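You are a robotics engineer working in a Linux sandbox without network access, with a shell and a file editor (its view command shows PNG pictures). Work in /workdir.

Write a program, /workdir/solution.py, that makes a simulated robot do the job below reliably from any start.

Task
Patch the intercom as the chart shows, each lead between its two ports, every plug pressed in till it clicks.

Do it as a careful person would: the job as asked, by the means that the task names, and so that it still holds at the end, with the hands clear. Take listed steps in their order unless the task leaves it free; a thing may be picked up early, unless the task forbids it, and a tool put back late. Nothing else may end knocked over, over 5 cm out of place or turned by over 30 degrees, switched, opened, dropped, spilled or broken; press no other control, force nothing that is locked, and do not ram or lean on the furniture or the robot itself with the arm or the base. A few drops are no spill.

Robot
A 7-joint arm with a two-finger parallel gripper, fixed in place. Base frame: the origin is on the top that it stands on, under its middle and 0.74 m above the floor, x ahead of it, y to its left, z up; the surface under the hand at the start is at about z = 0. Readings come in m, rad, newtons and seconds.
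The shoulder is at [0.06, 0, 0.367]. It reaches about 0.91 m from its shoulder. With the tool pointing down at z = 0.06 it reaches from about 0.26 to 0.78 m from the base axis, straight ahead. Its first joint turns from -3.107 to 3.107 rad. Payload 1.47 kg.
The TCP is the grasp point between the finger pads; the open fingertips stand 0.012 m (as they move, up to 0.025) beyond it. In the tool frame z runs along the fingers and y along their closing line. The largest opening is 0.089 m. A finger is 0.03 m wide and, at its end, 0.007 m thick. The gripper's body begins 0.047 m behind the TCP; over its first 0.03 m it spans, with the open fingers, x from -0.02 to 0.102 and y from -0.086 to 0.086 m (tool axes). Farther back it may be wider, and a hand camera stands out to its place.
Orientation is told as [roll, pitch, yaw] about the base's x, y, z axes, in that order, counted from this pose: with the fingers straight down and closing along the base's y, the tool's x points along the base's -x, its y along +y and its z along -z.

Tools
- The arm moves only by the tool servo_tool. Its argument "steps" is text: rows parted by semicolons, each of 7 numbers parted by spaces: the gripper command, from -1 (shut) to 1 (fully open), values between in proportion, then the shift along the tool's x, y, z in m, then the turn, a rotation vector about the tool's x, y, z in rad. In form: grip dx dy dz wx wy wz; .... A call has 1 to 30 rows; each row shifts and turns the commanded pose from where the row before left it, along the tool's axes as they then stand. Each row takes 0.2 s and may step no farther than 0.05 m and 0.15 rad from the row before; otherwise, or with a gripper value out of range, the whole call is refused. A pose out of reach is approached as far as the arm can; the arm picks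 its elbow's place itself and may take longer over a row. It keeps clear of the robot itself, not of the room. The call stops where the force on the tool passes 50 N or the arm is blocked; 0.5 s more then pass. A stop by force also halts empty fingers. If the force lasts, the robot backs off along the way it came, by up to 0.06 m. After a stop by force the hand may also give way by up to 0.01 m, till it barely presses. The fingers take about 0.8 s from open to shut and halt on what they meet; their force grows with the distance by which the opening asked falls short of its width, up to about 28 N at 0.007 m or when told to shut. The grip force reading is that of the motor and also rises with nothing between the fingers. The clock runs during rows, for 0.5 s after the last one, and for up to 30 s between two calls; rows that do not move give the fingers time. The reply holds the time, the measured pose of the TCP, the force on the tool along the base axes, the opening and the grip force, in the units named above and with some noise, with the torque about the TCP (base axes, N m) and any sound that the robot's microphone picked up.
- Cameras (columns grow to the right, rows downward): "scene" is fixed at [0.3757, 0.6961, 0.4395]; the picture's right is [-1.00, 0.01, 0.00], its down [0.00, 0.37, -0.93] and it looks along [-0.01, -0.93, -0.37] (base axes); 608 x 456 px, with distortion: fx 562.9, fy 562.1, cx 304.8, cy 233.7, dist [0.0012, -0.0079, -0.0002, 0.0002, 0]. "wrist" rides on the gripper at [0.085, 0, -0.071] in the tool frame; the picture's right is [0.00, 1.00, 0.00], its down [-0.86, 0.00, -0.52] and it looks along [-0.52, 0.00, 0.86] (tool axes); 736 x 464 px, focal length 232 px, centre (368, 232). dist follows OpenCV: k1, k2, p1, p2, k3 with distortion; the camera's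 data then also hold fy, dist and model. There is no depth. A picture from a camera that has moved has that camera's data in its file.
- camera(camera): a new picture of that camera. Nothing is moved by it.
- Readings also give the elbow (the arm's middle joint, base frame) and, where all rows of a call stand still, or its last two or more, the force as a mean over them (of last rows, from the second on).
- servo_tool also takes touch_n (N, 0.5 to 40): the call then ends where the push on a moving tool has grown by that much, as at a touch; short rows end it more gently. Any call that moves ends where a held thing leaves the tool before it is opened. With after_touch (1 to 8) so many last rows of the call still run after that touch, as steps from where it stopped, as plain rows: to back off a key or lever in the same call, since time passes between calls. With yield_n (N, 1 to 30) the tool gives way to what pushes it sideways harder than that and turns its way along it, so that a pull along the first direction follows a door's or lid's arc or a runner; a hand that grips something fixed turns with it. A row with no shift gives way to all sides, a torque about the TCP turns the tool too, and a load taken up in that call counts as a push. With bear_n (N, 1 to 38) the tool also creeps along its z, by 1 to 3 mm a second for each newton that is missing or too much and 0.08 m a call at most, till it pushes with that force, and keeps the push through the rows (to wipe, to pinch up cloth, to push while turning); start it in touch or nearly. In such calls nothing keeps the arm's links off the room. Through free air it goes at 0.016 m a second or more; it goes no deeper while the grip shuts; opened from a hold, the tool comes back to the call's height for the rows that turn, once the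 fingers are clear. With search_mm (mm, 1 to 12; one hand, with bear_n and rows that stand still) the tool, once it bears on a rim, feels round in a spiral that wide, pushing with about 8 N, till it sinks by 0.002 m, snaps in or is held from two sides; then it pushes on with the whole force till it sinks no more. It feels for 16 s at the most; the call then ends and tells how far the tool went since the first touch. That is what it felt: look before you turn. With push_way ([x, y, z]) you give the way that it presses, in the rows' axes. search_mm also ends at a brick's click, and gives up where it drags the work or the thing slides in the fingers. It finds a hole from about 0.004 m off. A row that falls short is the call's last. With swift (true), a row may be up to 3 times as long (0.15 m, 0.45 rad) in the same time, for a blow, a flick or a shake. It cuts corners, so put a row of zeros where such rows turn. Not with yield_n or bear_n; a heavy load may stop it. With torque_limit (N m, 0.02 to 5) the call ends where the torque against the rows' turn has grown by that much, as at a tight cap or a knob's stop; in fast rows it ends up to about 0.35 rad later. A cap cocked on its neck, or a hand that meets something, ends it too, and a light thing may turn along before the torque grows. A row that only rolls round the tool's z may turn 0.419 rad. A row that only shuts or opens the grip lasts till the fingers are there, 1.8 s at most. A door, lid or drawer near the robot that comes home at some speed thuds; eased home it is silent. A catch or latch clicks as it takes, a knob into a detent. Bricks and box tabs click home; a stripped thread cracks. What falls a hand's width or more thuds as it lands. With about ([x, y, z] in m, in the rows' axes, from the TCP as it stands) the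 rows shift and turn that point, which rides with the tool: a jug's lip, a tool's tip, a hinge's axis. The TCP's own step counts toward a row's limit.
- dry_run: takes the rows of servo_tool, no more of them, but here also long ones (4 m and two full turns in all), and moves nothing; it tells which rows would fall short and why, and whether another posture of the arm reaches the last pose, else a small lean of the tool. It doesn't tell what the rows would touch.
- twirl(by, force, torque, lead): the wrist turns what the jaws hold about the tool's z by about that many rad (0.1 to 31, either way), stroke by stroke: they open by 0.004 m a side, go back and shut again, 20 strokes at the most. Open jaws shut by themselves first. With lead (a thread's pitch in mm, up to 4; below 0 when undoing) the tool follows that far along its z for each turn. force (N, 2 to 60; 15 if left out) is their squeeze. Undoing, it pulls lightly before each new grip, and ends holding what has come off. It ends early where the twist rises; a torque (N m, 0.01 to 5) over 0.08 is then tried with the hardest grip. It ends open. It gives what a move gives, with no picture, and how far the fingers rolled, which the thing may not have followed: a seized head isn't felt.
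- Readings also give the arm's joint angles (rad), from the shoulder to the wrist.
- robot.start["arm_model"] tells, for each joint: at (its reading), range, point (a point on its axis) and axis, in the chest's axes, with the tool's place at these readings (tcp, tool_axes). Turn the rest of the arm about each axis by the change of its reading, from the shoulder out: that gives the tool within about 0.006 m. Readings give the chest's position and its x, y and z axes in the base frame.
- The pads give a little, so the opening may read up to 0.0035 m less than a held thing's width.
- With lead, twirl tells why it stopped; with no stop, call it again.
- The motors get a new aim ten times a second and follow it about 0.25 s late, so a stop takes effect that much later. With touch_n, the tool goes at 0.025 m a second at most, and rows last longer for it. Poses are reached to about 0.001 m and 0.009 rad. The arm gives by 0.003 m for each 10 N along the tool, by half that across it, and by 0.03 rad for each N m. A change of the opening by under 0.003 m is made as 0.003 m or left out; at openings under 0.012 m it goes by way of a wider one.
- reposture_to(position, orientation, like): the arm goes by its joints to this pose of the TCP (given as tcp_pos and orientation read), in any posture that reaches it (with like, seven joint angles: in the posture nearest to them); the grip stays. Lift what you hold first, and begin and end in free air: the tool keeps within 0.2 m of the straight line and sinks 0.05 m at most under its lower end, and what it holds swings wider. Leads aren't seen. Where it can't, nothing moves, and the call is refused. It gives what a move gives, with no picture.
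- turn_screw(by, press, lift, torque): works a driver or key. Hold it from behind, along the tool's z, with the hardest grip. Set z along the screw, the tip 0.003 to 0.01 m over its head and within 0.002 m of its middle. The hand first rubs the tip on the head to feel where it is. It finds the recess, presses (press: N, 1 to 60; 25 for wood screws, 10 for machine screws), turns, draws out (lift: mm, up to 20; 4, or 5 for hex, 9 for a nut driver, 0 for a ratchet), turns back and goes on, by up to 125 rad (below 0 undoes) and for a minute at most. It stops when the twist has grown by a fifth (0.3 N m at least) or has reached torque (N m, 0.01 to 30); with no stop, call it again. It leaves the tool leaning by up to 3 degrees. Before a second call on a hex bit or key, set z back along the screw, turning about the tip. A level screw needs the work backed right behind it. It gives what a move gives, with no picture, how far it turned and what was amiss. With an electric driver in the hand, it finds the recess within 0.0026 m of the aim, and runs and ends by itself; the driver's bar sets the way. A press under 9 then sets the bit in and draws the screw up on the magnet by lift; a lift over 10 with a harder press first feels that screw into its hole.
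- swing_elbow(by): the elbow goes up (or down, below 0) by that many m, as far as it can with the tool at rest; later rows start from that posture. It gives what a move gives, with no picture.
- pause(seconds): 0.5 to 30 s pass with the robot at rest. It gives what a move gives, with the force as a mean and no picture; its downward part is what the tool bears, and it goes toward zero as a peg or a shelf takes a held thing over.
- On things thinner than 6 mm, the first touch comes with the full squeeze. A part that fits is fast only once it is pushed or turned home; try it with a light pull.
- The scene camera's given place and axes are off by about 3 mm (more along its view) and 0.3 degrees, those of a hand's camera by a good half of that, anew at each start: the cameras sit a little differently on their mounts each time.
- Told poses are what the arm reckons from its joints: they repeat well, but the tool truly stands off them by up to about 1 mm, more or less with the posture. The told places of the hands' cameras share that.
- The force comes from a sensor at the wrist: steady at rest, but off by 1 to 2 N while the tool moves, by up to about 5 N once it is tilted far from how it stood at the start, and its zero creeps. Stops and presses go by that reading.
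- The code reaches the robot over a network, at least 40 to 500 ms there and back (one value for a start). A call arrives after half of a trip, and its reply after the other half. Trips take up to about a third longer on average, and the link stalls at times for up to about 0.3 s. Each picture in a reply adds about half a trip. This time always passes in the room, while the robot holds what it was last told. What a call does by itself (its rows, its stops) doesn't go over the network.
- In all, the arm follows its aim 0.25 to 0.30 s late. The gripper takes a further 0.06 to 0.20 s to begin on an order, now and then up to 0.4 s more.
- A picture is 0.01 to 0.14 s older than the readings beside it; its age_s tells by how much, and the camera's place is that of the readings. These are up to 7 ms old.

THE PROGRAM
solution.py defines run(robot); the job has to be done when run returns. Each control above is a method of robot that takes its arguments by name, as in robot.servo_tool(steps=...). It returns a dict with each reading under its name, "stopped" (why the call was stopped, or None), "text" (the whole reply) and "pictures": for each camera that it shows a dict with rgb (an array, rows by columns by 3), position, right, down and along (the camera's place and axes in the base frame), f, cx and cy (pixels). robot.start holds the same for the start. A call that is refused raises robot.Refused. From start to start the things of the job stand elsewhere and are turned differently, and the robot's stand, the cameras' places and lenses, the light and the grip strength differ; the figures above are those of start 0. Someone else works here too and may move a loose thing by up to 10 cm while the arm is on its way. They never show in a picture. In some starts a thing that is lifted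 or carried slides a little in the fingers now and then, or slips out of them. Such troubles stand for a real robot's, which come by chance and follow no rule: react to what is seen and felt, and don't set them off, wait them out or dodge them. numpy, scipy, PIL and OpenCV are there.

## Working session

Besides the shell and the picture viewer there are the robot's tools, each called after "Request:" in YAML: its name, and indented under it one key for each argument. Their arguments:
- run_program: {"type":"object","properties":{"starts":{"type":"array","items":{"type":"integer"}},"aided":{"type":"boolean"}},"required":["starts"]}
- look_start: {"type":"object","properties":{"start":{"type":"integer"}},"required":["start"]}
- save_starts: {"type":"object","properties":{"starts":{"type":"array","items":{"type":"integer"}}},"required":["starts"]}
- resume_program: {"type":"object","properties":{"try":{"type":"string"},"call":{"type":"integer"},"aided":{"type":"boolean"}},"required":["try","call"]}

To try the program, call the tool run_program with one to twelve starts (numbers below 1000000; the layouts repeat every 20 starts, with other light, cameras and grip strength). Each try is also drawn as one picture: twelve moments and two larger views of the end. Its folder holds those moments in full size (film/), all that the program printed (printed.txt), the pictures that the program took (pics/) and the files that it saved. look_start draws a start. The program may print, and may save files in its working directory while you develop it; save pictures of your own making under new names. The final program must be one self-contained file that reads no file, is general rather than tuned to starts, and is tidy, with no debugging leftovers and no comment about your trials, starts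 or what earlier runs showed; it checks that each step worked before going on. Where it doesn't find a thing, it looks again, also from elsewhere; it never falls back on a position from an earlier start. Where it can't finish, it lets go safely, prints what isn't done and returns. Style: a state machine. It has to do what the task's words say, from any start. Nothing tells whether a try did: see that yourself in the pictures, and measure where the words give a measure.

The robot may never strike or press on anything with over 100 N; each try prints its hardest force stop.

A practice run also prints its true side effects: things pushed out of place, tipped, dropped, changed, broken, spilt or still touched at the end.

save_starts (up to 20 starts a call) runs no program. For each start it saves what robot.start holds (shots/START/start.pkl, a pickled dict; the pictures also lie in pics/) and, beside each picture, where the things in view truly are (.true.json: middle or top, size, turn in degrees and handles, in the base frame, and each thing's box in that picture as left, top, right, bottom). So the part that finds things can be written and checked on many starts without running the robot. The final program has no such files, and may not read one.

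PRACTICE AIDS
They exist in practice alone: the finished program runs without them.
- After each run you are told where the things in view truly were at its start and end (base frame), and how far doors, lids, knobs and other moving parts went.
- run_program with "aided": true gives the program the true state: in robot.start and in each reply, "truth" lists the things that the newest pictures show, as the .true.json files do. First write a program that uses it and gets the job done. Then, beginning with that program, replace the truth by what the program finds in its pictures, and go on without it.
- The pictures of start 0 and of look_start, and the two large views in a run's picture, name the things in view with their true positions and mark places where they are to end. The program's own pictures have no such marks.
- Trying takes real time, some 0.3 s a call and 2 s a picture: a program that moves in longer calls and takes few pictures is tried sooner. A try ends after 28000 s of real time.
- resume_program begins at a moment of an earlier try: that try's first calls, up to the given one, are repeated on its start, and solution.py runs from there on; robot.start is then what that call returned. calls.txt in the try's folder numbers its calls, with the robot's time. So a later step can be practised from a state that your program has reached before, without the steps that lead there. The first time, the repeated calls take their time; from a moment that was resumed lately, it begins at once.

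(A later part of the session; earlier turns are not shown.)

Request:
run_program:
  starts: [103,113,106,115,116,119,101,104,109,117,114,118]
  aided: false

```text
start 103: the program ran to its end; ended at 2025 s after 1017 calls; force stops 0; side effects: none; picture: runs/038_start103/film.png
truly, at the start (base frame, m): red patch lead middle [0.34, 0.234, 0.003]; red plug middle [0.236, 0.18, 0.007], turned -51.0 degrees; red plug middle [0.262, 0.147, 0.007], turned -51.0 degrees; blue patch lead middle [0.229, -0.314, 0.003]; blue plug middle [0.118, -0.294, 0.007], turned -53.0 degrees; blue plug middle [0.143, -0.327, 0.007], turned -53.0 degrees; yellow patch lead middle [0.277, 0.06, 0.003]; yellow plug middle [0.167, 0.1, 0.007], turned -99.0 degrees; yellow plug middle [0.16, 0.058, 0.007], turned -99.0 degrees; green patch lead middle [0.403, -0.521, 0.003]; green plug middle [0.29, -0.492, 0.007], turned -94.0 degrees; green plug middle [0.287, -0.534, 0.007], turned -94.0 degrees; orange patch lead middle [0.338, 0.31, 0.003]; orange plug middle [0.225, 0.281, 0.007], turned -67.0 degrees; orange plug middle [0.242, 0.243, 0.007], turned -66.0 degrees; patch chart middle [0.606, -0.25, 0.133], turned -95.0 degrees
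truly, at the end (base frame, m): red patch lead middle [0.287, -0.105, 0.091]; red plug middle [0.25, -0.15, 0.042], turned 90.0 degrees; red plug middle [0.39, -0.05, 0.067], turned -91.0 degrees; blue patch lead middle [0.3, -0.131, 0.07]; blue plug middle [0.391, -0.1, 0.067], turned 91.0 degrees; blue plug middle [0.25, -0.25, 0.042], turned 90.0 degrees; yellow patch lead middle [0.328, -0.133, 0.071]; yellow plug middle [0.25, -0.05, 0.042], turned -91.0 degrees; yellow plug middle [0.39, -0.15, 0.067], turned -90.0 degrees; green patch lead middle [0.31, -0.255, 0.107]; green plug middle [0.25, -0.2, 0.042], turned 91.0 degrees; green plug middle [0.39, -0.2, 0.067], turned -90.0 degrees; orange patch lead middle [0.304, -0.199, 0.068]; orange plug middle [0.391, -0.249, 0.067], turned -89.0 degrees; orange plug middle [0.25, -0.1, 0.042], turned 91.0 degrees; patch chart middle [0.606, -0.25, 0.133], turned -95.0 degrees
BMC Y0:fgssblwlwpR Y1:fgssssblwplwplsd Y1:fgssbllwplwplsssblsd Y1:fgssblwlwpR R1:fgssblwlwpR R0:fgssbllwpR O0:fgssbllwlwlwpR O1:fgsssbllwpR B0:fgssblwlwpR B1:fg B1:fgssbllwpR G0:fgssbllwpR G1:fgssblwlwlwpRIFFFFFFFFFFFI | seated 10 t 2024 real 3775 Counter({'snap': 10})

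start 113: the program ran to its end; ended at 2421 s after 1076 calls; force stops 0; side effects: none; picture: runs/038_start113/film.png
truly, at the start (base frame, m): red patch lead middle [0.289, 0.023, 0.004]; red plug middle [0.173, 0.038, 0.007], turned -90.0 degrees; red plug middle [0.176, -0.002, 0.007], turned -85.0 degrees; blue patch lead middle [0.287, -0.49, 0.003]; blue plug middle [0.17, -0.502, 0.007], turned -72.0 degrees; blue plug middle [0.183, -0.542, 0.007], turned -72.0 degrees; yellow patch lead middle [0.282, -0.044, 0.005]; yellow plug middle [0.172, -0.079, 0.007], turned -61.0 degrees; yellow plug middle [0.19, -0.117, 0.007], turned -62.0 degrees; green patch lead middle [0.16, -0.58, 0.003]; green plug middle [0.043, -0.606, 0.007], turned -53.0 degrees; green plug middle [0.068, -0.64, 0.007], turned -53.0 degrees; orange patch lead middle [0.288, 0.179, 0.003]; orange plug middle [0.186, 0.123, 0.007], turned -51.0 degrees; orange plug middle [0.212, 0.091, 0.007], turned -51.0 degrees; patch chart middle [0.482, -0.283, 0.133], turned -93.0 degrees
truly, at the end (base frame, m): red patch lead middle [0.214, -0.278, 0.064]; red plug middle [0.15, -0.3, 0.042], turned -90.0 degrees; red plug middle [0.29, -0.2, 0.067], turned -91.0 degrees; blue patch lead middle [0.201, -0.313, 0.092]; blue plug middle [0.15, -0.4, 0.042], turned 91.0 degrees; blue plug middle [0.29, -0.25, 0.067], turned -90.0 degrees; yellow patch lead middle [0.241, -0.238, 0.075]; yellow plug middle [0.15, -0.2, 0.042], turned 90.0 degrees; yellow plug middle [0.29, -0.3, 0.067], turned 89.0 degrees; green patch lead middle [0.221, -0.304, 0.113]; green plug middle [0.15, -0.35, 0.042], turned 90.0 degrees; green plug middle [0.29, -0.35, 0.067], turned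 -91.0 degrees; orange patch lead middle [0.217, -0.341, 0.067]; orange plug middle [0.15, -0.25, 0.042], turned 91.0 degrees; orange plug middle [0.29, -0.4, 0.067], turned 90.0 degrees; patch chart middle [0.482, -0.283, 0.133], turned -93.0 degrees
BMC Y0:+ Y1:fcgm Y1:fg Y1:+ R1:fcgm R1:fgssblwlwlwpR R0:+ O0:fgsssblwpR O1:fcgm O1:+ B0:fgssbllwpR B1:fcgm B1:fgssblwlwlwlwlwpR G0:fgssbllwlwlwpR G1:fcg G1:fgssblwlwlwlwpRIFFFFFFFFFFFFFFFI | seated 10 t 2420 real 4115 Counter({'snap': 10, 'badfirm': 4})

start 106: the program ran to its end; ended at 2560 s after 1163 calls; force stops 1, the hardest at 50 N; side effects: none; picture: runs/038_start106/film.png
truly, at the start (base frame, m): red patch lead middle [0.231, 0.469, 0.003]; red plug middle [0.124, 0.516, 0.007], turned -103.0 degrees; red plug middle [0.114, 0.475, 0.007], turned -103.0 degrees; blue patch lead middle [0.331, 0.0, 0.003]; blue plug middle [0.238, 0.07, 0.007], turned -117.0 degrees; blue plug middle [0.219, 0.032, 0.007], turned -117.0 degrees; yellow patch lead middle [0.239, 0.41, 0.005]; yellow plug middle [0.154, 0.405, 0.007], turned -117.0 degrees; yellow plug middle [0.135, 0.368, 0.007], turned -117.0 degrees; green patch lead middle [0.39, -0.125, 0.003]; green plug middle [0.291, -0.063, 0.007], turned -112.0 degrees; green plug middle [0.275, -0.102, 0.007], turned -112.0 degrees; orange patch lead middle [0.214, 0.637, 0.003]; orange plug middle [0.097, 0.642, 0.007], turned -82.0 degrees; orange plug middle [0.103, 0.6, 0.007], turned -82.0 degrees
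truly, at the end (base frame, m): red patch lead middle [0.314, 0.26, 0.086]; red plug middle [0.39, 0.35, 0.067], turned 90.0 degrees; red plug middle [0.25, 0.25, 0.042], turned 90.0 degrees; blue patch lead middle [0.307, 0.261, 0.069]; blue plug middle [0.39, 0.3, 0.067], turned 90.0 degrees; blue plug middle [0.25, 0.15, 0.042], turned 90.0 degrees; yellow patch lead middle [0.326, 0.27, 0.085]; yellow plug middle [0.39, 0.25, 0.067], turned -90.0 degrees; yellow plug middle [0.25, 0.35, 0.042], turned 91.0 degrees; green patch lead middle [0.334, 0.16, 0.07]; green plug middle [0.39, 0.2, 0.067], turned -89.0 degrees; green plug middle [0.25, 0.2, 0.042], turned 89.0 degrees; orange patch lead middle [0.348, 0.251, 0.099]; orange plug middle [0.39, 0.15, 0.067], turned -91.0 degrees; orange plug middle [0.25, 0.3, 0.042], turned 90.0 degrees; patch chart middle [0.611, 0.195, 0.133], turned -93.0 degrees
BMC B0:+ B1:+ G0:fgsssssd G1:fg G1:fg G1:fg G1:fg G1:fg G1:fcg G1:fcgm G1:fg G1:fg G1:+ G0:fgssbllwpR Y0:fgssbllwpR Y1:fg Y1:fg Y1:fcg Y1:fcgm Y1:+ R1:fgssbllwpR R0:fgssblwlwlwpR O0:+ O1:fgssblwlwlwplwpRIFFFFFFFFFFFFI | seated 10 t 2560 real 4151 Counter({'shrug': 12, 'snap': 10, 'badfirm': 1})

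start 115: the program ran to its end; ended at 2295 s after 1130 calls; force stops 1, the hardest at 50 N; side effects: none; picture: runs/038_start115/film.png
truly, at the start (base frame, m): red patch lead middle [0.285, 0.523, 0.003]; red plug middle [0.177, 0.48, 0.007], turned -58.0 degrees; red plug middle [0.199, 0.445, 0.007], turned -58.0 degrees; blue patch lead middle [0.406, -0.103, 0.003]; blue plug middle [0.303, -0.048, 0.007], turned -108.0 degrees; blue plug middle [0.29, -0.088, 0.007], turned -108.0 degrees; yellow patch lead middle [0.25, 0.317, 0.003]; yellow plug middle [0.156, 0.347, 0.007], turned -125.0 degrees; yellow plug middle [0.132, 0.313, 0.007], turned -125.0 degrees; green patch lead middle [0.46, -0.186, 0.003]; green plug middle [0.345, -0.172, 0.007], turned -87.0 degrees; green plug middle [0.347, -0.214, 0.007], turned -87.0 degrees; orange patch lead middle [0.407, 0.57, 0.004]; orange plug middle [0.308, 0.633, 0.007], turned -111.0 degrees; orange plug middle [0.292, 0.589, 0.007], turned -109.0 degrees; patch chart middle [0.57, 0.123, 0.133], turned -84.0 degrees
truly, at the end (base frame, m): red patch lead middle [0.292, 0.224, 0.074]; red plug middle [0.39, 0.25, 0.067], turned 91.0 degrees; red plug middle [0.25, 0.15, 0.042], turned -91.0 degrees; blue patch lead middle [0.346, 0.16, 0.09]; blue plug middle [0.251, 0.05, 0.042], turned -90.0 degrees; blue plug middle [0.39, 0.2, 0.067], turned -89.0 degrees; yellow patch lead middle [0.302, 0.154, 0.087]; yellow plug middle [0.39, 0.149, 0.067], turned -89.0 degrees; yellow plug middle [0.25, 0.25, 0.042], turned 91.0 degrees; green patch lead middle [0.328, 0.137, 0.091]; green plug middle [0.25, 0.1, 0.042], turned 90.0 degrees; green plug middle [0.39, 0.1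, 0.067], turned -90.0 degrees; orange patch lead middle [0.347, 0.152, 0.118]; orange plug middle [0.39, 0.05, 0.067], turned -91.0 degrees; orange plug middle [0.25, 0.2, 0.042], turned 90.0 degrees; patch chart middle [0.57, 0.123, 0.133], turned -84.0 degrees
BMC B0:fgsd B0:+ B1:fgm B1:fgsssssd B1:fgsssssd B1:fgssbd B1:fgssbllwpR G1:fgssbllwpR G0:fgssblwlwpR Y0:+ Y1:fgssblwlwlwlwpR R1:fgssbllwpR R0:fg R0:fg R0:fg R0:fcg R0:fcg R0:fcgm R0:fgssblwlwlwpR O0:fgssbllwpR O1:fgssblwlwpRIFFFFFFFFFFFFI | seated 10 t 2295 real 3922 Counter({'snap': 10, 'shrug': 2, 'badfirm': 1})

start 116: the program ran to its end; ended at 2085 s after 1027 calls; force stops 0; side effects: none; picture: runs/038_start116/film.png
truly, at the start (base frame, m): red patch lead middle [0.243, 0.332, 0.008]; red plug middle [0.142, 0.371, 0.007], turned -100.0 degrees; red plug middle [0.135, 0.33, 0.007], turned -100.0 degrees; blue patch lead middle [0.297, -0.049, 0.003]; blue plug middle [0.182, -0.029, 0.007], turned -90.0 degrees; blue plug middle [0.183, -0.071, 0.007], turned -90.0 degrees; yellow patch lead middle [0.395, 0.42, 0.003]; yellow plug middle [0.285, 0.38, 0.007], turned -60.0 degrees; yellow plug middle [0.305, 0.344, 0.007], turned -60.0 degrees; green patch lead middle [0.422, -0.254, 0.003]; green plug middle [0.32, -0.197, 0.007], turned -109.0 degrees; green plug middle [0.306, -0.237, 0.007], turned -109.0 degrees; orange patch lead middle [0.277, 0.528, 0.003]; orange plug middle [0.171, 0.479, 0.007], turned -55.0 degrees; orange plug middle [0.195, 0.445, 0.007], turned -55.0 degrees; patch chart middle [0.594, 0.072, 0.133], turned -99.0 degrees
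truly, at the end (base frame, m): red patch lead middle [0.354, 0.234, 0.096]; red plug middle [0.39, 0.25, 0.067], turned -89.0 degrees; red plug middle [0.25, 0.151, 0.042], turned 89.0 degrees; blue patch lead middle [0.348, 0.116, 0.084]; blue plug middle [0.25, 0.05, 0.042], turned -89.0 degrees; blue plug middle [0.39, 0.2, 0.067], turned -90.0 degrees; yellow patch lead middle [0.362, 0.221, 0.08]; yellow plug middle [0.39, 0.15, 0.067], turned -90.0 degrees; yellow plug middle [0.25, 0.25, 0.042], turned 89.0 degrees; green patch lead middle [0.333, 0.138, 0.077]; green plug middle [0.25, 0.1, 0.042], turned 90.0 degrees; green plug middle [0.39, 0.1, 0.067], turned -91.0 degrees; orange patch lead middle [0.339, 0.126, 0.093]; orange plug middle [0.39, 0.05, 0.067], turned 90.0 degrees; orange plug middle [0.25, 0.2, 0.042], turned 89.0 degrees; patch chart middle [0.594, 0.072, 0.133], turned -99.0 degrees
BMC B0:fgssssblwpR B1:+ G0:+ G1:fcgm G1:fgssblwlwlwlwlwlwlwlwlwlwlwlwld G1:fgssbllwlwlwlwlwpR Y0:fgssbllwpR Y1:fgssbllwlwpR R1:fgssbllwlwlwpR R0:fcg R0:fgssbllwpR O0:fgssbllwpR O1:fgssbllwlwlwpRIFFFFFFFFFFFFI | seated 10 t 2085 real 3943 Counter({'snap': 10, 'shrug': 2, 'badfirm': 1})

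start 119: the program ran to its end; ended at 1835 s after 928 calls; force stops 0; side effects: none; picture: runs/038_start119/film.png
truly, at the start (base frame, m): red patch lead middle [0.2, 0.071, 0.004]; red plug middle [0.172, 0.005, 0.007], turned -70.0 degrees; red plug middle [0.186, -0.034, 0.007], turned -70.0 degrees; blue patch lead middle [0.558, -0.194, 0.003]; blue plug middle [0.464, -0.265, 0.007], turned -38.0 degrees; blue plug middle [0.497, -0.291, 0.007], turned -38.0 degrees; yellow patch lead middle [0.305, 0.144, 0.003]; yellow plug middle [0.224, 0.059, 0.007], turned -34.0 degrees; yellow plug middle [0.259, 0.036, 0.007], turned -34.0 degrees; green patch lead middle [0.768, -0.147, 0.003]; green plug middle [0.675, -0.222, 0.007], turned -28.0 degrees; green plug middle [0.712, -0.242, 0.007], turned -28.0 degrees; orange patch lead middle [0.272, 0.363, 0.003]; orange plug middle [0.188, 0.281, 0.007], turned -35.0 degrees; orange plug middle [0.222, 0.257, 0.007], turned -35.0 degrees; patch chart middle [0.694, 0.103, 0.133], turned -47.0 degrees
truly, at the end (base frame, m): red patch lead middle [0.417, 0.013, 0.056]; red plug middle [0.453, 0.099, 0.068], turned -45.0 degrees; red plug middle [0.424, -0.071, 0.042], turned 135.0 degrees; blue patch lead middle [0.514, -0.04, 0.126]; blue plug middle [0.488, 0.063, 0.067], turned 134.0 degrees; blue plug middle [0.495, -0.141, 0.042], turned 135.0 degrees; yellow patch lead middle [0.438, 0.057, 0.076]; yellow plug middle [0.354, 0.0, 0.042], turned 134.0 degrees; yellow plug middle [0.523, 0.029, 0.067], turned 135.0 degrees; green patch lead middle [0.542, -0.104, 0.12]; green plug middle [0.46, -0.106, 0.042], turned 135.0 degrees; green plug middle [0.559, -0.007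, 0.067], turned -44.0 degrees; orange patch lead middle [0.522, -0.084, 0.086]; orange plug middle [0.593, -0.042, 0.067], turned -45.0 degrees; orange plug middle [0.389, -0.036, 0.042], turned 135.0 degrees
BMC R1:fgssssblwpR R0:fcgm R0:fgssbllwpR Y0:+ Y1:fgsssblwpR O0:fgsssblwpR O1:fgsssbllwpR B0:fgssbllwpR B1:fgssbllwpR G0:fgssbllwpR G1:fgssblwlwlwpRIFFFFFFFFFFFFI | seated 10 t 1835 real 3493 Counter({'shrug': 17, 'snap': 10, 'badfirm': 1})

start 101: the program ran to its end; ended at 3394 s after 1518 calls; force stops 0; side effects: none; picture: runs/038_start101/film.png
truly, at the start (base frame, m): red patch lead middle [0.243, 0.538, 0.003]; red plug middle [0.126, 0.53, 0.007], turned -75.0 degrees; red plug middle [0.137, 0.489, 0.007], turned -75.0 degrees; blue patch lead middle [0.262, 0.087, 0.004]; blue plug middle [0.15, 0.105, 0.007], turned -52.0 degrees; blue plug middle [0.175, 0.072, 0.007], turned -52.0 degrees; yellow patch lead middle [0.45, 0.538, 0.003]; yellow plug middle [0.337, 0.506, 0.007], turned -64.0 degrees; yellow plug middle [0.355, 0.469, 0.007], turned -64.0 degrees; green patch lead middle [0.446, -0.074, 0.003]; green plug middle [0.326, -0.082, 0.007], turned -59.0 degrees; green plug middle [0.348, -0.118, 0.007], turned -59.0 degrees; orange patch lead middle [0.232, 0.647, 0.003]; orange plug middle [0.115, 0.636, 0.007], turned -74.0 degrees; orange plug middle [0.127, 0.596, 0.007], turned -74.0 degrees; patch chart middle [0.567, 0.161, 0.133], turned -92.0 degrees
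truly, at the end (base frame, m): red patch lead middle [0.325, 0.339, 0.126]; red plug middle [0.39, 0.351, 0.067], turned -90.0 degrees; red plug middle [0.25, 0.251, 0.042], turned 90.0 degrees; blue patch lead middle [0.331, 0.199, 0.067]; blue plug middle [0.39, 0.3, 0.067], turned -90.0 degrees; blue plug middle [0.25, 0.15, 0.042], turned 90.0 degrees; yellow patch lead middle [0.301, 0.267, 0.08]; yellow plug middle [0.39, 0.25, 0.067], turned -89.0 degrees; yellow plug middle [0.25, 0.35, 0.042], turned 90.0 degrees; green patch lead middle [0.308, 0.177, 0.075]; green plug middle [0.25, 0.2, 0.042], turned 90.0 degrees; green plug middle [0.39, 0.201, 0.067], turned 90.0 degrees; orange patch lead middle [0.348, 0.252, 0.094]; orange plug middle [0.39, 0.151, 0.067], turned -91.0 degrees; orange plug middle [0.25, 0.3, 0.042], turned 90.0 degrees; patch chart middle [0.567, 0.161, 0.133], turned -92.0 degrees
BMC B0:fgssblwlwlwpR B1:fcgm B1:+ G0:fgssblwlwpR G1:fcgm G1:fg G1:fg G1:fcgm G1:+ R1:fgssbllwpR R0:fgssbllwpRI R0:fgsbllwplsd R0:fgssbllwpR Y0:fgssbllwlwpR Y1:fgssbllwpR O0:fgssbllwpR O1:fgssbllwlwpRII O0:fgsdI O0:fgssblwlwlwpR R0:fcgm R0:fgssblwlwpR R1:fcgm R1:fg R1:+IFFFFFFFFFFFFFI | seated 10 t 3394 real 6103 Counter({'shrug': 22, 'snap': 14, 'pop': 4, 'badfirm': 2, 'thud': 1})

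start 104: the program ran to its end; ended at 2189 s after 1009 calls; force stops 0; side effects: none; picture: runs/038_start104/film.png
truly, at the start (base frame, m): red patch lead middle [0.437, 0.109, 0.003]; red plug middle [0.332, 0.159, 0.007], turned -105.0 degrees; red plug middle [0.321, 0.118, 0.007], turned -105.0 degrees; blue patch lead middle [0.438, -0.399, 0.003]; blue plug middle [0.32, -0.407, 0.007], turned -57.0 degrees; blue plug middle [0.343, -0.442, 0.007], turned -57.0 degrees; yellow patch lead middle [0.338, 0.049, 0.003]; yellow plug middle [0.224, 0.025, 0.007], turned -89.0 degrees; green patch lead middle [0.267, -0.588, 0.003]; green plug middle [0.178, -0.513, 0.007], turned -119.0 degrees; green plug middle [0.157, -0.55, 0.007], turned -119.0 degrees; orange patch lead middle [0.487, 0.282, 0.003]; orange plug middle [0.37, 0.284, 0.007], turned -81.0 degrees; orange plug middle [0.377, 0.243, 0.007], turned -81.0 degrees; patch chart middle [0.602, -0.238, 0.133], turned -86.0 degrees
truly, at the end (base frame, m): red patch lead middle [0.36, -0.157, 0.108]; red plug middle [0.25, -0.199, 0.042], turned -90.0 degrees; red plug middle [0.39, -0.1, 0.067], turned -90.0 degrees; blue patch lead middle [0.279, -0.19, 0.084]; blue plug middle [0.39, -0.15, 0.067], turned 91.0 degrees; blue plug middle [0.25, -0.3, 0.042], turned 90.0 degrees; yellow patch lead middle [0.343, -0.131, 0.077]; yellow plug middle [0.25, -0.1, 0.042], turned 91.0 degrees; yellow plug middle [0.39, -0.2, 0.067], turned 90.0 degrees; green patch lead middle [0.317, -0.304, 0.098]; green plug middle [0.25, -0.25, 0.042], turned 90.0 degrees; green plug middle [0.39, -0.25, 0.067], turned -90.0 degrees; orange patch lead middle [0.327, -0.216, 0.121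]; orange plug middle [0.39, -0.3, 0.067], turned 90.0 degrees; orange plug middle [0.25, -0.151, 0.042], turned 90.0 degrees; patch chart middle [0.602, -0.238, 0.133], turned -86.0 degrees
BMC Y0:fgsssssd Y0:+ Y1:fcgm Y1:fgssblwlwpR R1:fgssblwlwpR R0:fgsssssd R0:fgssblwlwpR O0:fgssbllwpR O1:fgssbllwpR B0:fgssbllwpR B1:+I O1:+ G0:+ G1:fgssbllwpRIFFFFFFFFFFFI | seated 10 t 2189 real 3932 Counter({'snap': 11, 'shrug': 2, 'thud': 1, 'pop': 1})

start 109: the program ran to its end; ended at 2112 s after 937 calls; force stops 0; side effects: none; picture: runs/038_start109/film.png
truly, at the start (base frame, m): red patch lead middle [0.366, 0.204, 0.005]; red plug middle [0.248, 0.232, 0.007], turned -95.0 degrees; red plug middle [0.253, 0.18, 0.007], turned -90.0 degrees; blue patch lead middle [0.384, -0.334, 0.003]; blue plug middle [0.284, -0.287, 0.007], turned -78.0 degrees; blue plug middle [0.293, -0.329, 0.007], turned -78.0 degrees; yellow patch lead middle [0.366, 0.169, 0.005]; yellow plug middle [0.267, 0.103, 0.007], turned -48.0 degrees; yellow plug middle [0.3, 0.076, 0.007], turned -48.0 degrees; green patch lead middle [0.274, -0.362, 0.003]; green plug middle [0.182, -0.287, 0.007], turned -109.0 degrees; green plug middle [0.168, -0.327, 0.007], turned -109.0 degrees; orange patch lead middle [0.357, 0.279, 0.003]; orange plug middle [0.252, 0.331, 0.007], turned -106.0 degrees; orange plug middle [0.241, 0.291, 0.007], turned -106.0 degrees; patch chart middle [0.521, -0.177, 0.133], turned -80.0 degrees
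truly, at the end (base frame, m): red patch lead middle [0.25, -0.069, 0.095]; red plug middle [0.2, -0.099, 0.042], turned -90.0 degrees; red plug middle [0.34, 0.0, 0.067], turned -89.0 degrees; blue patch lead middle [0.229, -0.094, 0.112]; blue plug middle [0.34, -0.05, 0.067], turned 91.0 degrees; blue plug middle [0.2, -0.2, 0.042], turned 90.0 degrees; yellow patch lead middle [0.248, -0.084, 0.067]; yellow plug middle [0.2, 0.001, 0.042], turned -90.0 degrees; yellow plug middle [0.34, -0.1, 0.067], turned 91.0 degrees; green patch lead middle [0.252, -0.194, 0.13]; green plug middle [0.2, -0.149, 0.042], turned 92.0 degrees; green plug middle [0.34, -0.15, 0.067], turned -90.0 degrees; orange patch lead middle [0.293, -0.107, 0.111]; orange plug middle [0.2, -0.05, 0.042], turned -90.0 degrees; orange plug middle [0.34, -0.2, 0.067], turned 91.0 degrees; patch chart middle [0.521, -0.177, 0.133], turned -80.0 degrees
BMC Y0:fgssssblwpR Y1:fgssblwlwpR R1:fgsssssd R1:fgssbllwpR R0:+ O0:fgsssbllwpR O1:fgssbllwpR B0:fgssbllwlwpR B1:fcgm B1:fgssbllwpR G0:fgssblwlwpR G1:+IFFFFFFFFFFFFFFFFFFFFFI | seated 10 t 2112 real 3675 Counter({'badfirm': 12, 'snap': 10})

start 117: the program ran to its end; ended at 4722 s after 2054 calls; force stops 2, the hardest at 54 N; side effects: none; picture: runs/038_start117/film.png
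truly, at the start (base frame, m): red patch lead middle [0.165, 0.327, 0.003]; red plug middle [0.055, 0.366, 0.007], turned -99.0 degrees; red plug middle [0.048, 0.324, 0.007], turned -99.0 degrees; blue patch lead middle [0.383, -0.123, 0.003]; blue plug middle [0.27, -0.119, 0.007], turned -66.0 degrees; blue plug middle [0.287, -0.157, 0.007], turned -66.0 degrees; yellow patch lead middle [0.39, 0.349, 0.003]; yellow plug middle [0.287, 0.294, 0.007], turned -51.0 degrees; yellow plug middle [0.313, 0.261, 0.007], turned -51.0 degrees; green patch lead middle [0.345, -0.269, 0.003]; orange patch lead middle [0.312, 0.508, 0.003]; orange plug middle [0.203, 0.55, 0.007], turned -101.0 degrees; orange plug middle [0.196, 0.508, 0.007], turned -101.0 degrees; patch chart middle [0.525, 0.082, 0.133], turned -85.0 degrees
truly, at the end (base frame, m): red patch lead middle [0.276, 0.165, 0.074]; red plug middle [0.2, 0.1, 0.042], turned 90.0 degrees; red plug middle [0.34, 0.2, 0.067], turned -89.0 degrees; blue patch lead middle [0.305, 0.067, 0.078]; blue plug middle [0.2, 0.0, 0.042], turned -89.0 degrees; blue plug middle [0.34, 0.15, 0.067], turned -90.0 degrees; yellow patch lead middle [0.276, 0.189, 0.071]; yellow plug middle [0.2, 0.2, 0.042], turned -90.0 degrees; yellow plug middle [0.34, 0.101, 0.067], turned -89.0 degrees; green patch lead middle [0.256, -0.001, 0.083]; green plug middle [0.2, 0.05, 0.042], turned 92.0 degrees; green plug middle [0.34, 0.05, 0.066], turned -90.0 degrees; orange patch lead middle [0.285, 0.107, 0.083]; orange plug middle [0.34, 0.0, 0.067], turned 90.0 degrees; orange plug middle [0.2, 0.15, 0.042], turned 90.0 degrees; patch chart middle [0.525, 0.082, 0.133], turned -85.0 degrees
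BMC B0:fgssssblwpR B1:fgssbllwpR G0:fgsssssd G0:fgsssssd G0:fgssblwlwlwpR G1:fgssbllwlwlwpR Y0:fgssbllwlwpR Y1:fgssbllwlwllwplwlwlwlwlwlwlwpld Y1:fgssbllwlwlwpR R1:+ R0:fgssd R0:fgssbllwlwlwpR O0:fgssbllwlwlwpR O1:+IFFFFFFFFFFFFFFFFFI Y1:fgm Y1:fcgsbdI Y1:fg Y1:fgsd Y1:fcgsd Y1:fcgm Y1:fg Y1:fgsdI O0:fcgm O0:fgsssbllwlwlwpR Y1:UgmI Y0:fgm Y0:fcgm Y0:fcgm Y0:fgm Y0:fcgm Y0:fgssbllwpR Y1:fgssbllwlwlwlwpRIFFFFFFFFFFFFFFI | seated 10 t 4722 real 8505 Counter({'shrug': 14, 'snap': 13, 'badfirm': 9, 'pop': 3, 'thud': 2})

start 114: the program ran to its end; ended at 2969 s after 1308 calls; force stops 0; side effects: none; picture: runs/038_start114/film.png
truly, at the start (base frame, m): red patch lead middle [0.411, 0.11, 0.003]; red plug middle [0.317, 0.18, 0.007], turned -116.0 degrees; red plug middle [0.299, 0.142, 0.007], turned -116.0 degrees; blue patch lead middle [0.223, -0.327, 0.003]; blue plug middle [0.142, -0.243, 0.007], turned -124.0 degrees; blue plug middle [0.118, -0.278, 0.007], turned -124.0 degrees; yellow patch lead middle [0.279, 0.009, 0.019]; yellow plug middle [0.197, 0.077, 0.007], turned -122.0 degrees; yellow plug middle [0.174, 0.042, 0.007], turned -122.0 degrees; green patch lead middle [0.313, -0.477, 0.003]; green plug middle [0.218, -0.409, 0.007], turned -115.0 degrees; green plug middle [0.2, -0.447, 0.007], turned -115.0 degrees; orange patch lead middle [0.422, 0.348, 0.003]; orange plug middle [0.309, 0.316, 0.007], turned -64.0 degrees; orange plug middle [0.328, 0.279, 0.007], turned -64.0 degrees
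truly, at the end (base frame, m): red patch lead middle [0.33, -0.129, 0.087]; red plug middle [0.25, -0.15, 0.042], turned -88.0 degrees; red plug middle [0.39, -0.05, 0.067], turned -91.0 degrees; blue patch lead middle [0.352, -0.202, 0.094]; blue plug middle [0.25, -0.25, 0.042], turned -89.0 degrees; blue plug middle [0.39, -0.1, 0.067], turned -89.0 degrees; yellow patch lead middle [0.28, -0.142, 0.067]; yellow plug middle [0.25, -0.05, 0.042], turned 90.0 degrees; yellow plug middle [0.39, -0.15, 0.067], turned -89.0 degrees; green patch lead middle [0.351, -0.231, 0.085]; green plug middle [0.25, -0.2, 0.042], turned 91.0 degrees; green plug middle [0.39, -0.199, 0.067], turned -91.0 degrees; orange patch lead middle [0.298, -0.175, 0.09]; orange plug middle [0.25, -0.1, 0.042], turned 89.0 degrees; orange plug middle [0.39, -0.25, 0.067], turned 90.0 degrees; patch chart middle [0.593, -0.115, 0.133], turned -89.0 degrees
BMC Y0:fgsssssd Y0:fgssbllwpR Y1:fcgm Y1:fgssbllwpR R1:fgsssssd R1:fgssblwlwpR R0:+ O0:fgssblwlwlwlwlwpRI O0:fgsd O0:fcgm O0:fgssbllwpR O1:fcgm O1:+ B0:fgssblwlwpR B1:fgsssbllwld B1:fgssbllwlwlwpR G0:fgssbllwlwpR G1:f G1:fgssblwlwpRIFFFFFFFFFFFFFFI | seated 10 t 2969 real 5174 Counter({'snap': 11, 'shrug': 7, 'badfirm': 3, 'pop': 1, 'thud': 1})

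start 118: the program ran to its end; ended at 2006 s after 1001 calls; force stops 0; side effects: none; picture: runs/038_start118/film.png
truly, at the start (base frame, m): red patch lead middle [0.273, 0.141, 0.003]; red plug middle [0.158, 0.164, 0.007], turned -91.0 degrees; red plug middle [0.157, 0.122, 0.007], turned -91.0 degrees; blue patch lead middle [0.251, -0.317, 0.003]; blue plug middle [0.133, -0.311, 0.007], turned -55.0 degrees; blue plug middle [0.157, -0.346, 0.007], turned -55.0 degrees; yellow patch lead middle [0.351, 0.042, 0.003]; yellow plug middle [0.242, 0.083, 0.007], turned -102.0 degrees; yellow plug middle [0.234, 0.042, 0.007], turned -102.0 degrees; green patch lead middle [0.271, -0.417, 0.003]; green plug middle [0.154, -0.417, 0.007], turned -80.0 degrees; green plug middle [0.161, -0.458, 0.007], turned -80.0 degrees; orange patch lead middle [0.403, 0.265, 0.003]; orange plug middle [0.287, 0.283, 0.007], turned -89.0 degrees; orange plug middle [0.288, 0.241, 0.007], turned -89.0 degrees; patch chart middle [0.617, -0.208, 0.133], turned -92.0 degrees
truly, at the end (base frame, m): red patch lead middle [0.336, -0.138, 0.094]; red plug middle [0.389, -0.05, 0.067], turned -91.0 degrees; red plug middle [0.25, -0.15, 0.042], turned 91.0 degrees; blue patch lead middle [0.278, -0.143, 0.095]; blue plug middle [0.39, -0.1, 0.067], turned 90.0 degrees; blue plug middle [0.25, -0.25, 0.042], turned 89.0 degrees; yellow patch lead middle [0.315, -0.145, 0.065]; yellow plug middle [0.39, -0.15, 0.067], turned -90.0 degrees; yellow plug middle [0.25, -0.05, 0.042], turned -91.0 degrees; green patch lead middle [0.317, -0.224, 0.076]; green plug middle [0.25, -0.2, 0.042], turned 90.0 degrees; green plug middle [0.39, -0.2, 0.067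], turned -90.0 degrees; orange patch lead middle [0.322, -0.171, 0.079]; orange plug middle [0.25, -0.1, 0.042], turned 90.0 degrees; orange plug middle [0.391, -0.25, 0.067], turned 91.0 degrees; patch chart middle [0.617, -0.208, 0.133], turned -92.0 degrees
BMC Y0:fgssblwlwpR Y1:fgssbllwpR R1:fgsd R1:fgsd R1:fgsd R1:fgsd R1:fcgm R1:fgssbllwpR R0:fgssblwlwpR O0:+ O1:+ B0:fgsssssd G0:fgssbllwpR G1:fgssblwlwlwpR B0:fgssbllwpR B1:fg B1:fg B1:fcgm B1:fgssbllwpRIFFFFFFFFFFFI | seated 10 t 2006 real 3474 Counter({'snap': 10})
```

```bash
cd /workdir; for s in 109 117 113 114 101; do echo == $s; grep "FIRM (" runs/038_start$s/log.txt | cut -c4-80; done
```

```text
== 109
FIRM (0, 0) False dz 27.8 [ 1. -1.  4.] yaw 0.00 lean 0.30  
FIRM (0, 0) False dz 22.0 [0. 0. 1.] yaw 0.00 lean 0.30  
FIRM (0, 0) False dz 19.4 [0. 0. 1.] yaw 0.00 lean 0.30  
FIRM (0, 0) False dz 21.0 [ 0. -0.  2.] yaw 0.00 lean 0.30  
FIRM (0, 0) False dz -8.1 [ 2. -0.  4.] yaw 0.00 lean 0.30  
FIRM (0, 0) False dz 19.4 [1. 0. 1.] yaw 0.00 lean 0.30  
FIRM (0, 1) False dz 29.5 [1. 0. 4.] yaw -0.79 lean 0.30  
FIRM (0, 1) False dz 29.4 [ 2. -0.  3.] yaw -0.79 lean 0.30  
FIRM (0, 1) False dz 27.2 [2. 0. 3.] yaw -0.79 lean 0.30  
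FIRM (0, 1) False dz 26.5 [2. 0. 4.] yaw -0.79 lean 0.30  
FIRM (0, 1) False dz 24.2 [2. 0. 4.] yaw -0.79 lean 0.30  
FIRM (0, 1) False dz 24.9 [2. 0. 4.] yaw -0.79 lean 0.30  
FIRM (0, 2) True dz -1.9 [-1. -6. 23.] yaw -0.79 lean 0.15  
FIRM (0, 3) True dz -0.6 [ 1. -0.  4.] yaw -0.79 lean 0.15  
FIRM (0, 4) True dz -0.6 [ 0. -0.  2.] yaw -2.36 lean 0.00  
FIRM (1, 0) True dz -0.2 [ 0.  0. 19.] yaw -0.79 lean 0.00  
FIRM (1, 1) True dz -0.8 [-2.  0. 19.] yaw -0.79 lean 0.00  
FIRM (1, 2) True dz -0.4 [-2. -3. 21.] yaw -0.79 lean 0.00  
FIRM (1, 3) True dz -1.1 [-0.  6. 21.] yaw 0.78 lean 0.30  
FIRM (1, 4) True dz -0.8 [-5.  1. 21.] yaw 0.78 lean 0.00  
== 117
FIRM (0, 0) True dz -0.8 [-4.  0. 22.] yaw 2.36 lean 0.00  
FIRM (0, 1) True dz -1.3 [-2.  0. 20.] yaw 0.79 lean 0.15  
FIRM (0, 2) True dz -1.2 [-4.  2. 21.] yaw 0.79 lean 0.15  
FIRM (0, 3) False dz -6.4 [1. 1. 2.] yaw 0.00 lean 0.30  
FIRM (0, 3) True dz -1.2 [2. 1. 3.] yaw 0.00 lean 0.30  
FIRM (0, 4) False dz 24.8 [1. 2. 3.] yaw 0.00 lean 0.30  
FIRM (0, 4) False dz 24.6 [1. 2. 2.] yaw 0.00 lean 0.30  
FIRM (0, 4) False dz 24.4 [1. 2. 2.] yaw 0.00 lean 0.30  
FIRM (0, 4) False dz 22.8 [1. 2. 3.] yaw 0.00 lean 0.30  
FIRM (0, 4) False dz 23.3 [0. 1. 2.] yaw 0.00 lean 0.30  
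FIRM (0, 4) False dz 21.6 [1. 1. 3.] yaw 0.00 lean 0.30  
FIRM (1, 0) True dz -0.6 [-4. -0. 17.] yaw 0.79 lean 0.00  
FIRM (1, 1) True dz -0.2 [0. 1. 2.] yaw -0.79 lean 0.00  
FIRM (1, 2) True dz 0.8 [ 2. -4. 18.] yaw -0.79 lean 0.00  
FIRM (1, 3) True dz -0.2 [-2.  2.  3.] yaw 0.79 lean 0.00  
FIRM (1, 4) True dz -1.2 [-3. -3. 22.] yaw -0.79 lean 0.15  
FIRM (0, 0) True dz -0.5 [0. 0. 2.] yaw 2.36 lean 0.15  
FIRM (0, 1) True dz -1.6 [-2.  3. 22.] yaw 1.57 lean 0.30  
FIRM (0, 0) True dz -0.5 [-1.  1.  3.] yaw 2.36 lean 0.15  
FIRM (0, 1) True dz -0.4 [-0.  2.  2.] yaw 0.79 lean 0.30  
FIRM (0, 2) True dz -0.5 [0. 1. 1.] yaw 0.79 lean 0.30  
FIRM (0, 3) True dz -1.8 [ 0.  0. 17.] yaw 0.79 lean 0.30  
FIRM (0, 4) False dz 22.0 [1. 1. 3.] yaw 0.00 lean 0.30  
FIRM (1, 0) True dz -0.4 [-0.  2. 14.] yaw 0.79 lean 0.00  
FIRM (1, 1) True dz -0.4 [-3.  3. 15.] yaw 0.79 lean 0.00  
FIRM (1, 2) True dz 0.7 [ 0. -0.  2.] yaw 0.79 lean 0.00  
FIRM (1, 3) True dz -0.6 [-4.  4. 22.] yaw -0.79 lean 0.00  
FIRM (1, 4) False dz 29.0 [0. 2. 2.] yaw 0.79 lean 0.00  
FIRM (1, 4) True dz -0.6 [-2.  0. 18.] yaw -0.79 lean 0.00  
== 113
FIRM (0, 0) True dz -0.2 [-0.  0.  3.] yaw -3.14 lean 0.15  
FIRM (0, 1) True dz 0.1 [-1.  1.  4.] yaw 2.36 lean 0.00  
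FIRM (0, 2) False dz -6.8 [-4.  2.  4.] yaw -3.14 lean 0.30  
FIRM (0, 2) True dz 0.5 [-2.  0.  2.] yaw -2.36 lean 0.00  
FIRM (0, 3) True dz 0.3 [-2.  3. 19.] yaw -2.36 lean 0.00  
FIRM (0, 4) True dz 0.5 [-2.  2. 17.] yaw -2.36 lean 0.00  
FIRM (1, 0) True dz 0.4 [-0. -0.  1.] yaw -0.79 lean 0.00  
FIRM (1, 1) True dz 0.6 [-1. -0.  1.] yaw 0.79 lean 0.00  
FIRM (1, 2) True dz 0.8 [-1. -0. -0.] yaw -0.79 lean 0.00  
FIRM (1, 3) False dz 2.9 [-0. -0.  4.] yaw 0.79 lean 0.30  
FIRM (1, 3) False dz 3.8 [-1.  1.  5.] yaw -0.79 lean 0.00  
FIRM (1, 3) False dz 34.2 [-1. -0.  2.] yaw 0.79 lean 0.00  
FIRM (1, 3) True dz 0.4 [-0.  0. 17.] yaw -0.79 lean 0.00  
FIRM (1, 4) True dz 0.6 [-2.  3. 18.] yaw -0.79 lean 0.00  
== 114
FIRM (0, 0) True dz 0.1 [2. 1. 2.] yaw -2.36 lean 0.15  
FIRM (0, 1) True dz -0.6 [2. 1. 2.] yaw -2.36 lean 0.15  
FIRM (0, 2) False dz 1.5 [2. 0. 5.] yaw -0.79 lean 0.30  
FIRM (0, 2) False dz 1.4 [ 1. -1.  4.] yaw -2.36 lean 0.30  
FIRM (0, 2) False dz 29.5 [3. 1. 0.] yaw -2.36 lean 0.15  
FIRM (0, 2) True dz -0.2 [2. 0. 0.] yaw -0.79 lean 0.15  
FIRM (0, 3) True dz -0.2 [0. 0. 1.] yaw -2.36 lean 0.15  
FIRM (0, 4) True dz -0.1 [-3.  2. 19.] yaw -2.36 lean 0.00  
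FIRM (1, 0) True dz -0.1 [-1. -2. 17.] yaw -0.78 lean 0.00  
FIRM (1, 1) True dz -0.4 [-1.  2. 18.] yaw 0.79 lean 0.00  
FIRM (1, 2) True dz -0.4 [-1.  4. 18.] yaw 0.79 lean 0.00  
FIRM (1, 3) True dz -0.1 [ 1.  1. 15.] yaw -0.78 lean 0.00  
FIRM (1, 4) True dz -0.1 [ 2. -1. 13.] yaw -0.78 lean 0.15  
== 101
FIRM (0, 0) True dz -1.0 [-3. -3. 16.] yaw 2.36 lean 0.00  
FIRM (0, 1) True dz -1.4 [-2. -0. 16.] yaw 2.36 lean 0.15  
FIRM (0, 2) True dz 0.5 [-1.  0.  1.] yaw 2.36 lean 0.00  
FIRM (0, 3) True dz -0.9 [-1. -0. 18.] yaw 0.79 lean 0.00  
FIRM (0, 4) False dz 22.2 [-1.  1.  2.] yaw 2.36 lean 0.15  
FIRM (0, 4) True dz -0.9 [-2. -0.  4.] yaw 2.36 lean 0.15  
FIRM (1, 0) True dz 0.3 [-4. -4. 17.] yaw 0.79 lean 0.00  
FIRM (1, 1) True dz -1.2 [-4. -1. 14.] yaw 0.79 lean 0.00  
FIRM (1, 2) True dz -1.5 [-2. -2. 12.] yaw -0.78 lean 0.30  
FIRM (1, 3) True dz -1.2 [-3. -3. 13.] yaw -0.78 lean 0.15  
FIRM (1, 4) False dz 11.5 [-0.  0. -1.] yaw 0.79 lean 0.00  
FIRM (1, 4) True dz -0.5 [-5. -5. 17.] yaw 0.79 lean 0.00  
```

```bash
cd /workdir && for s in 101 104 114 117; do echo "=========== $s"; grep -n -E " (pop|thud)|pop$|thud$" runs/038_start$s/log.txt | sed -E 's/stopped in row.{0,100}/STOP/' | cut -c1-170; done; for s in 106 115 117; do echo == $s; grep -n -E "passed|50 N|above" runs/038_start$s/log.txt | cut -c1-220 | head -3; done
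```

```text
=========== 101
359:      #286 servo_ t655 n16 {'touch_n': 3.0} [0.434 0.07  0.317] F [ 0.1  0.1 -0.3] w 0.0888 J -0.3 -0.1 -0.8  thud
737:      #590 servo_ t1320 n15 {'touch_n': 4.5} [0.291 0.21  0.235] F [ 0.2  1.  -1.2] w 0.0888 J 0.1 -0.5 -0.2  pop
1269:      #1003 repost t2282 n1  [0.422 0.329 0.212] F [-0.5  0.4 -1.5] w 0.03 J -0.0 -0.1 2.4  pop
1359:      #1060 servo_ t2388 n30 {'touch_n': 4.5} [0.192 0.261 0.172] F [ 2.5  2.2 -1.7] w 0.0292 J 0.2 0.2 1.1 STOP
1373:      #1073 servo_ t2407 n1  [0.185 0.266 0.182] F [-0.5  0.4 -0.2] w 0.0884 J 0.2 0.3 1.0  pop
=========== 104
501:      #395 servo_ t835 n30 {'touch_n': 3.0} [0.323 0.141 0.185] F [0.4 0.1 0.2] w 0.022 J 0.1 0.7 1.0  thud
840:      #663 repost t1411 n1  [ 0.166 -0.46   0.225] F [-3.1  1.1 -0.7] w 0.0299 J -0.1 0.7 -2.0  pop
=========== 114
718:      #566 servo_ t1214 n30 {'touch_n': 4.5} [ 0.238 -0.093  0.219] F [ 0.8 -0.6 -0.2] w 0.0301 J -0.1 -0.2 2.9  pop
722:      #570 servo_ t1225 n30 {'touch_n': 3.0} [ 0.239 -0.092  0.385] F [ 0.8 -0.4 -0.7] w 0.0883 J -0.1 -0.1 2.8  thud
=========== 117
1640:      #1275 servo_ t2904 n3 {'touch_n': 16} [0.341 0.103 0.114] F [-0.3  0.4 -0.4] w 0.014 J -0.0 -0.0 -1.2  pop
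1767:      #1365 servo_ t3104 n13 {'touch_n': 5} [0.355 0.102 0.176] F [-0.1 -0.1  0. ] w 0.0032 J 0.0 0.0 -1.2 STOPd
1880:      #1451 servo_ t3286 n19 {'touch_n': 5} [0.361 0.162 0.231] F [-0.3 -1.9 -2.5] w 0.0212 J 0.1 0.0 -0.4 STOP
2079:      #1597 servo_ t3625 n3 {'touch_n': 16} [0.201 0.198 0.088] F [0.4 0.8 0.1] w 0.014 J 0.0 -0.3 -0.3  pop
2083:      #1600 servo_ t3642 n1  [0.201 0.199 0.307] F [0.8 1.5 0.6] w 0.022 J -0.0 -0.1 -0.5  thud
== 106
1476:      #1125 servo_ t2492 n21 {'touch_n': 3.0} [0.41  0.231 0.104] F [ 0.7 -1.2  4.1] w 0.0 J 0.0 0.5 0.8 stopped in row 3: the force on the tool passed its limit at 50 N (the readings are from after the stop); the c
== 115
143:      #107 servo_ t193 n17 {'touch_n': 5} [ 0.234 -0.013  0.04 ] F [-0.4  0.   0.2] w 0.0229 J 0.1 0.6 -0.7 stopped in row 17: the force on the tool passed its limit at 50 N (the readings are from after the stop); th
== 117
1258:      #987 servo_ t2238 n3 {'bear_n': 12, 'search_mm': 4} [0.205 0.15  0.058] F [-0.1  0.4  3.6] w 0.016 J -0.4 0.9 0.1 stopped in row 3: the force on the tool passed its limit at 54 N (the readings are from after t
1693:      #1308 servo_ t2974 n1  [0.353 0.092 0.096] F [0.1 0.7 6.4] w 0.0032 J -0.0 -0.0 -1.3 stopped in row 1: the force on the tool passed its limit at 50 N (the readings are from after the stop); the c 
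```

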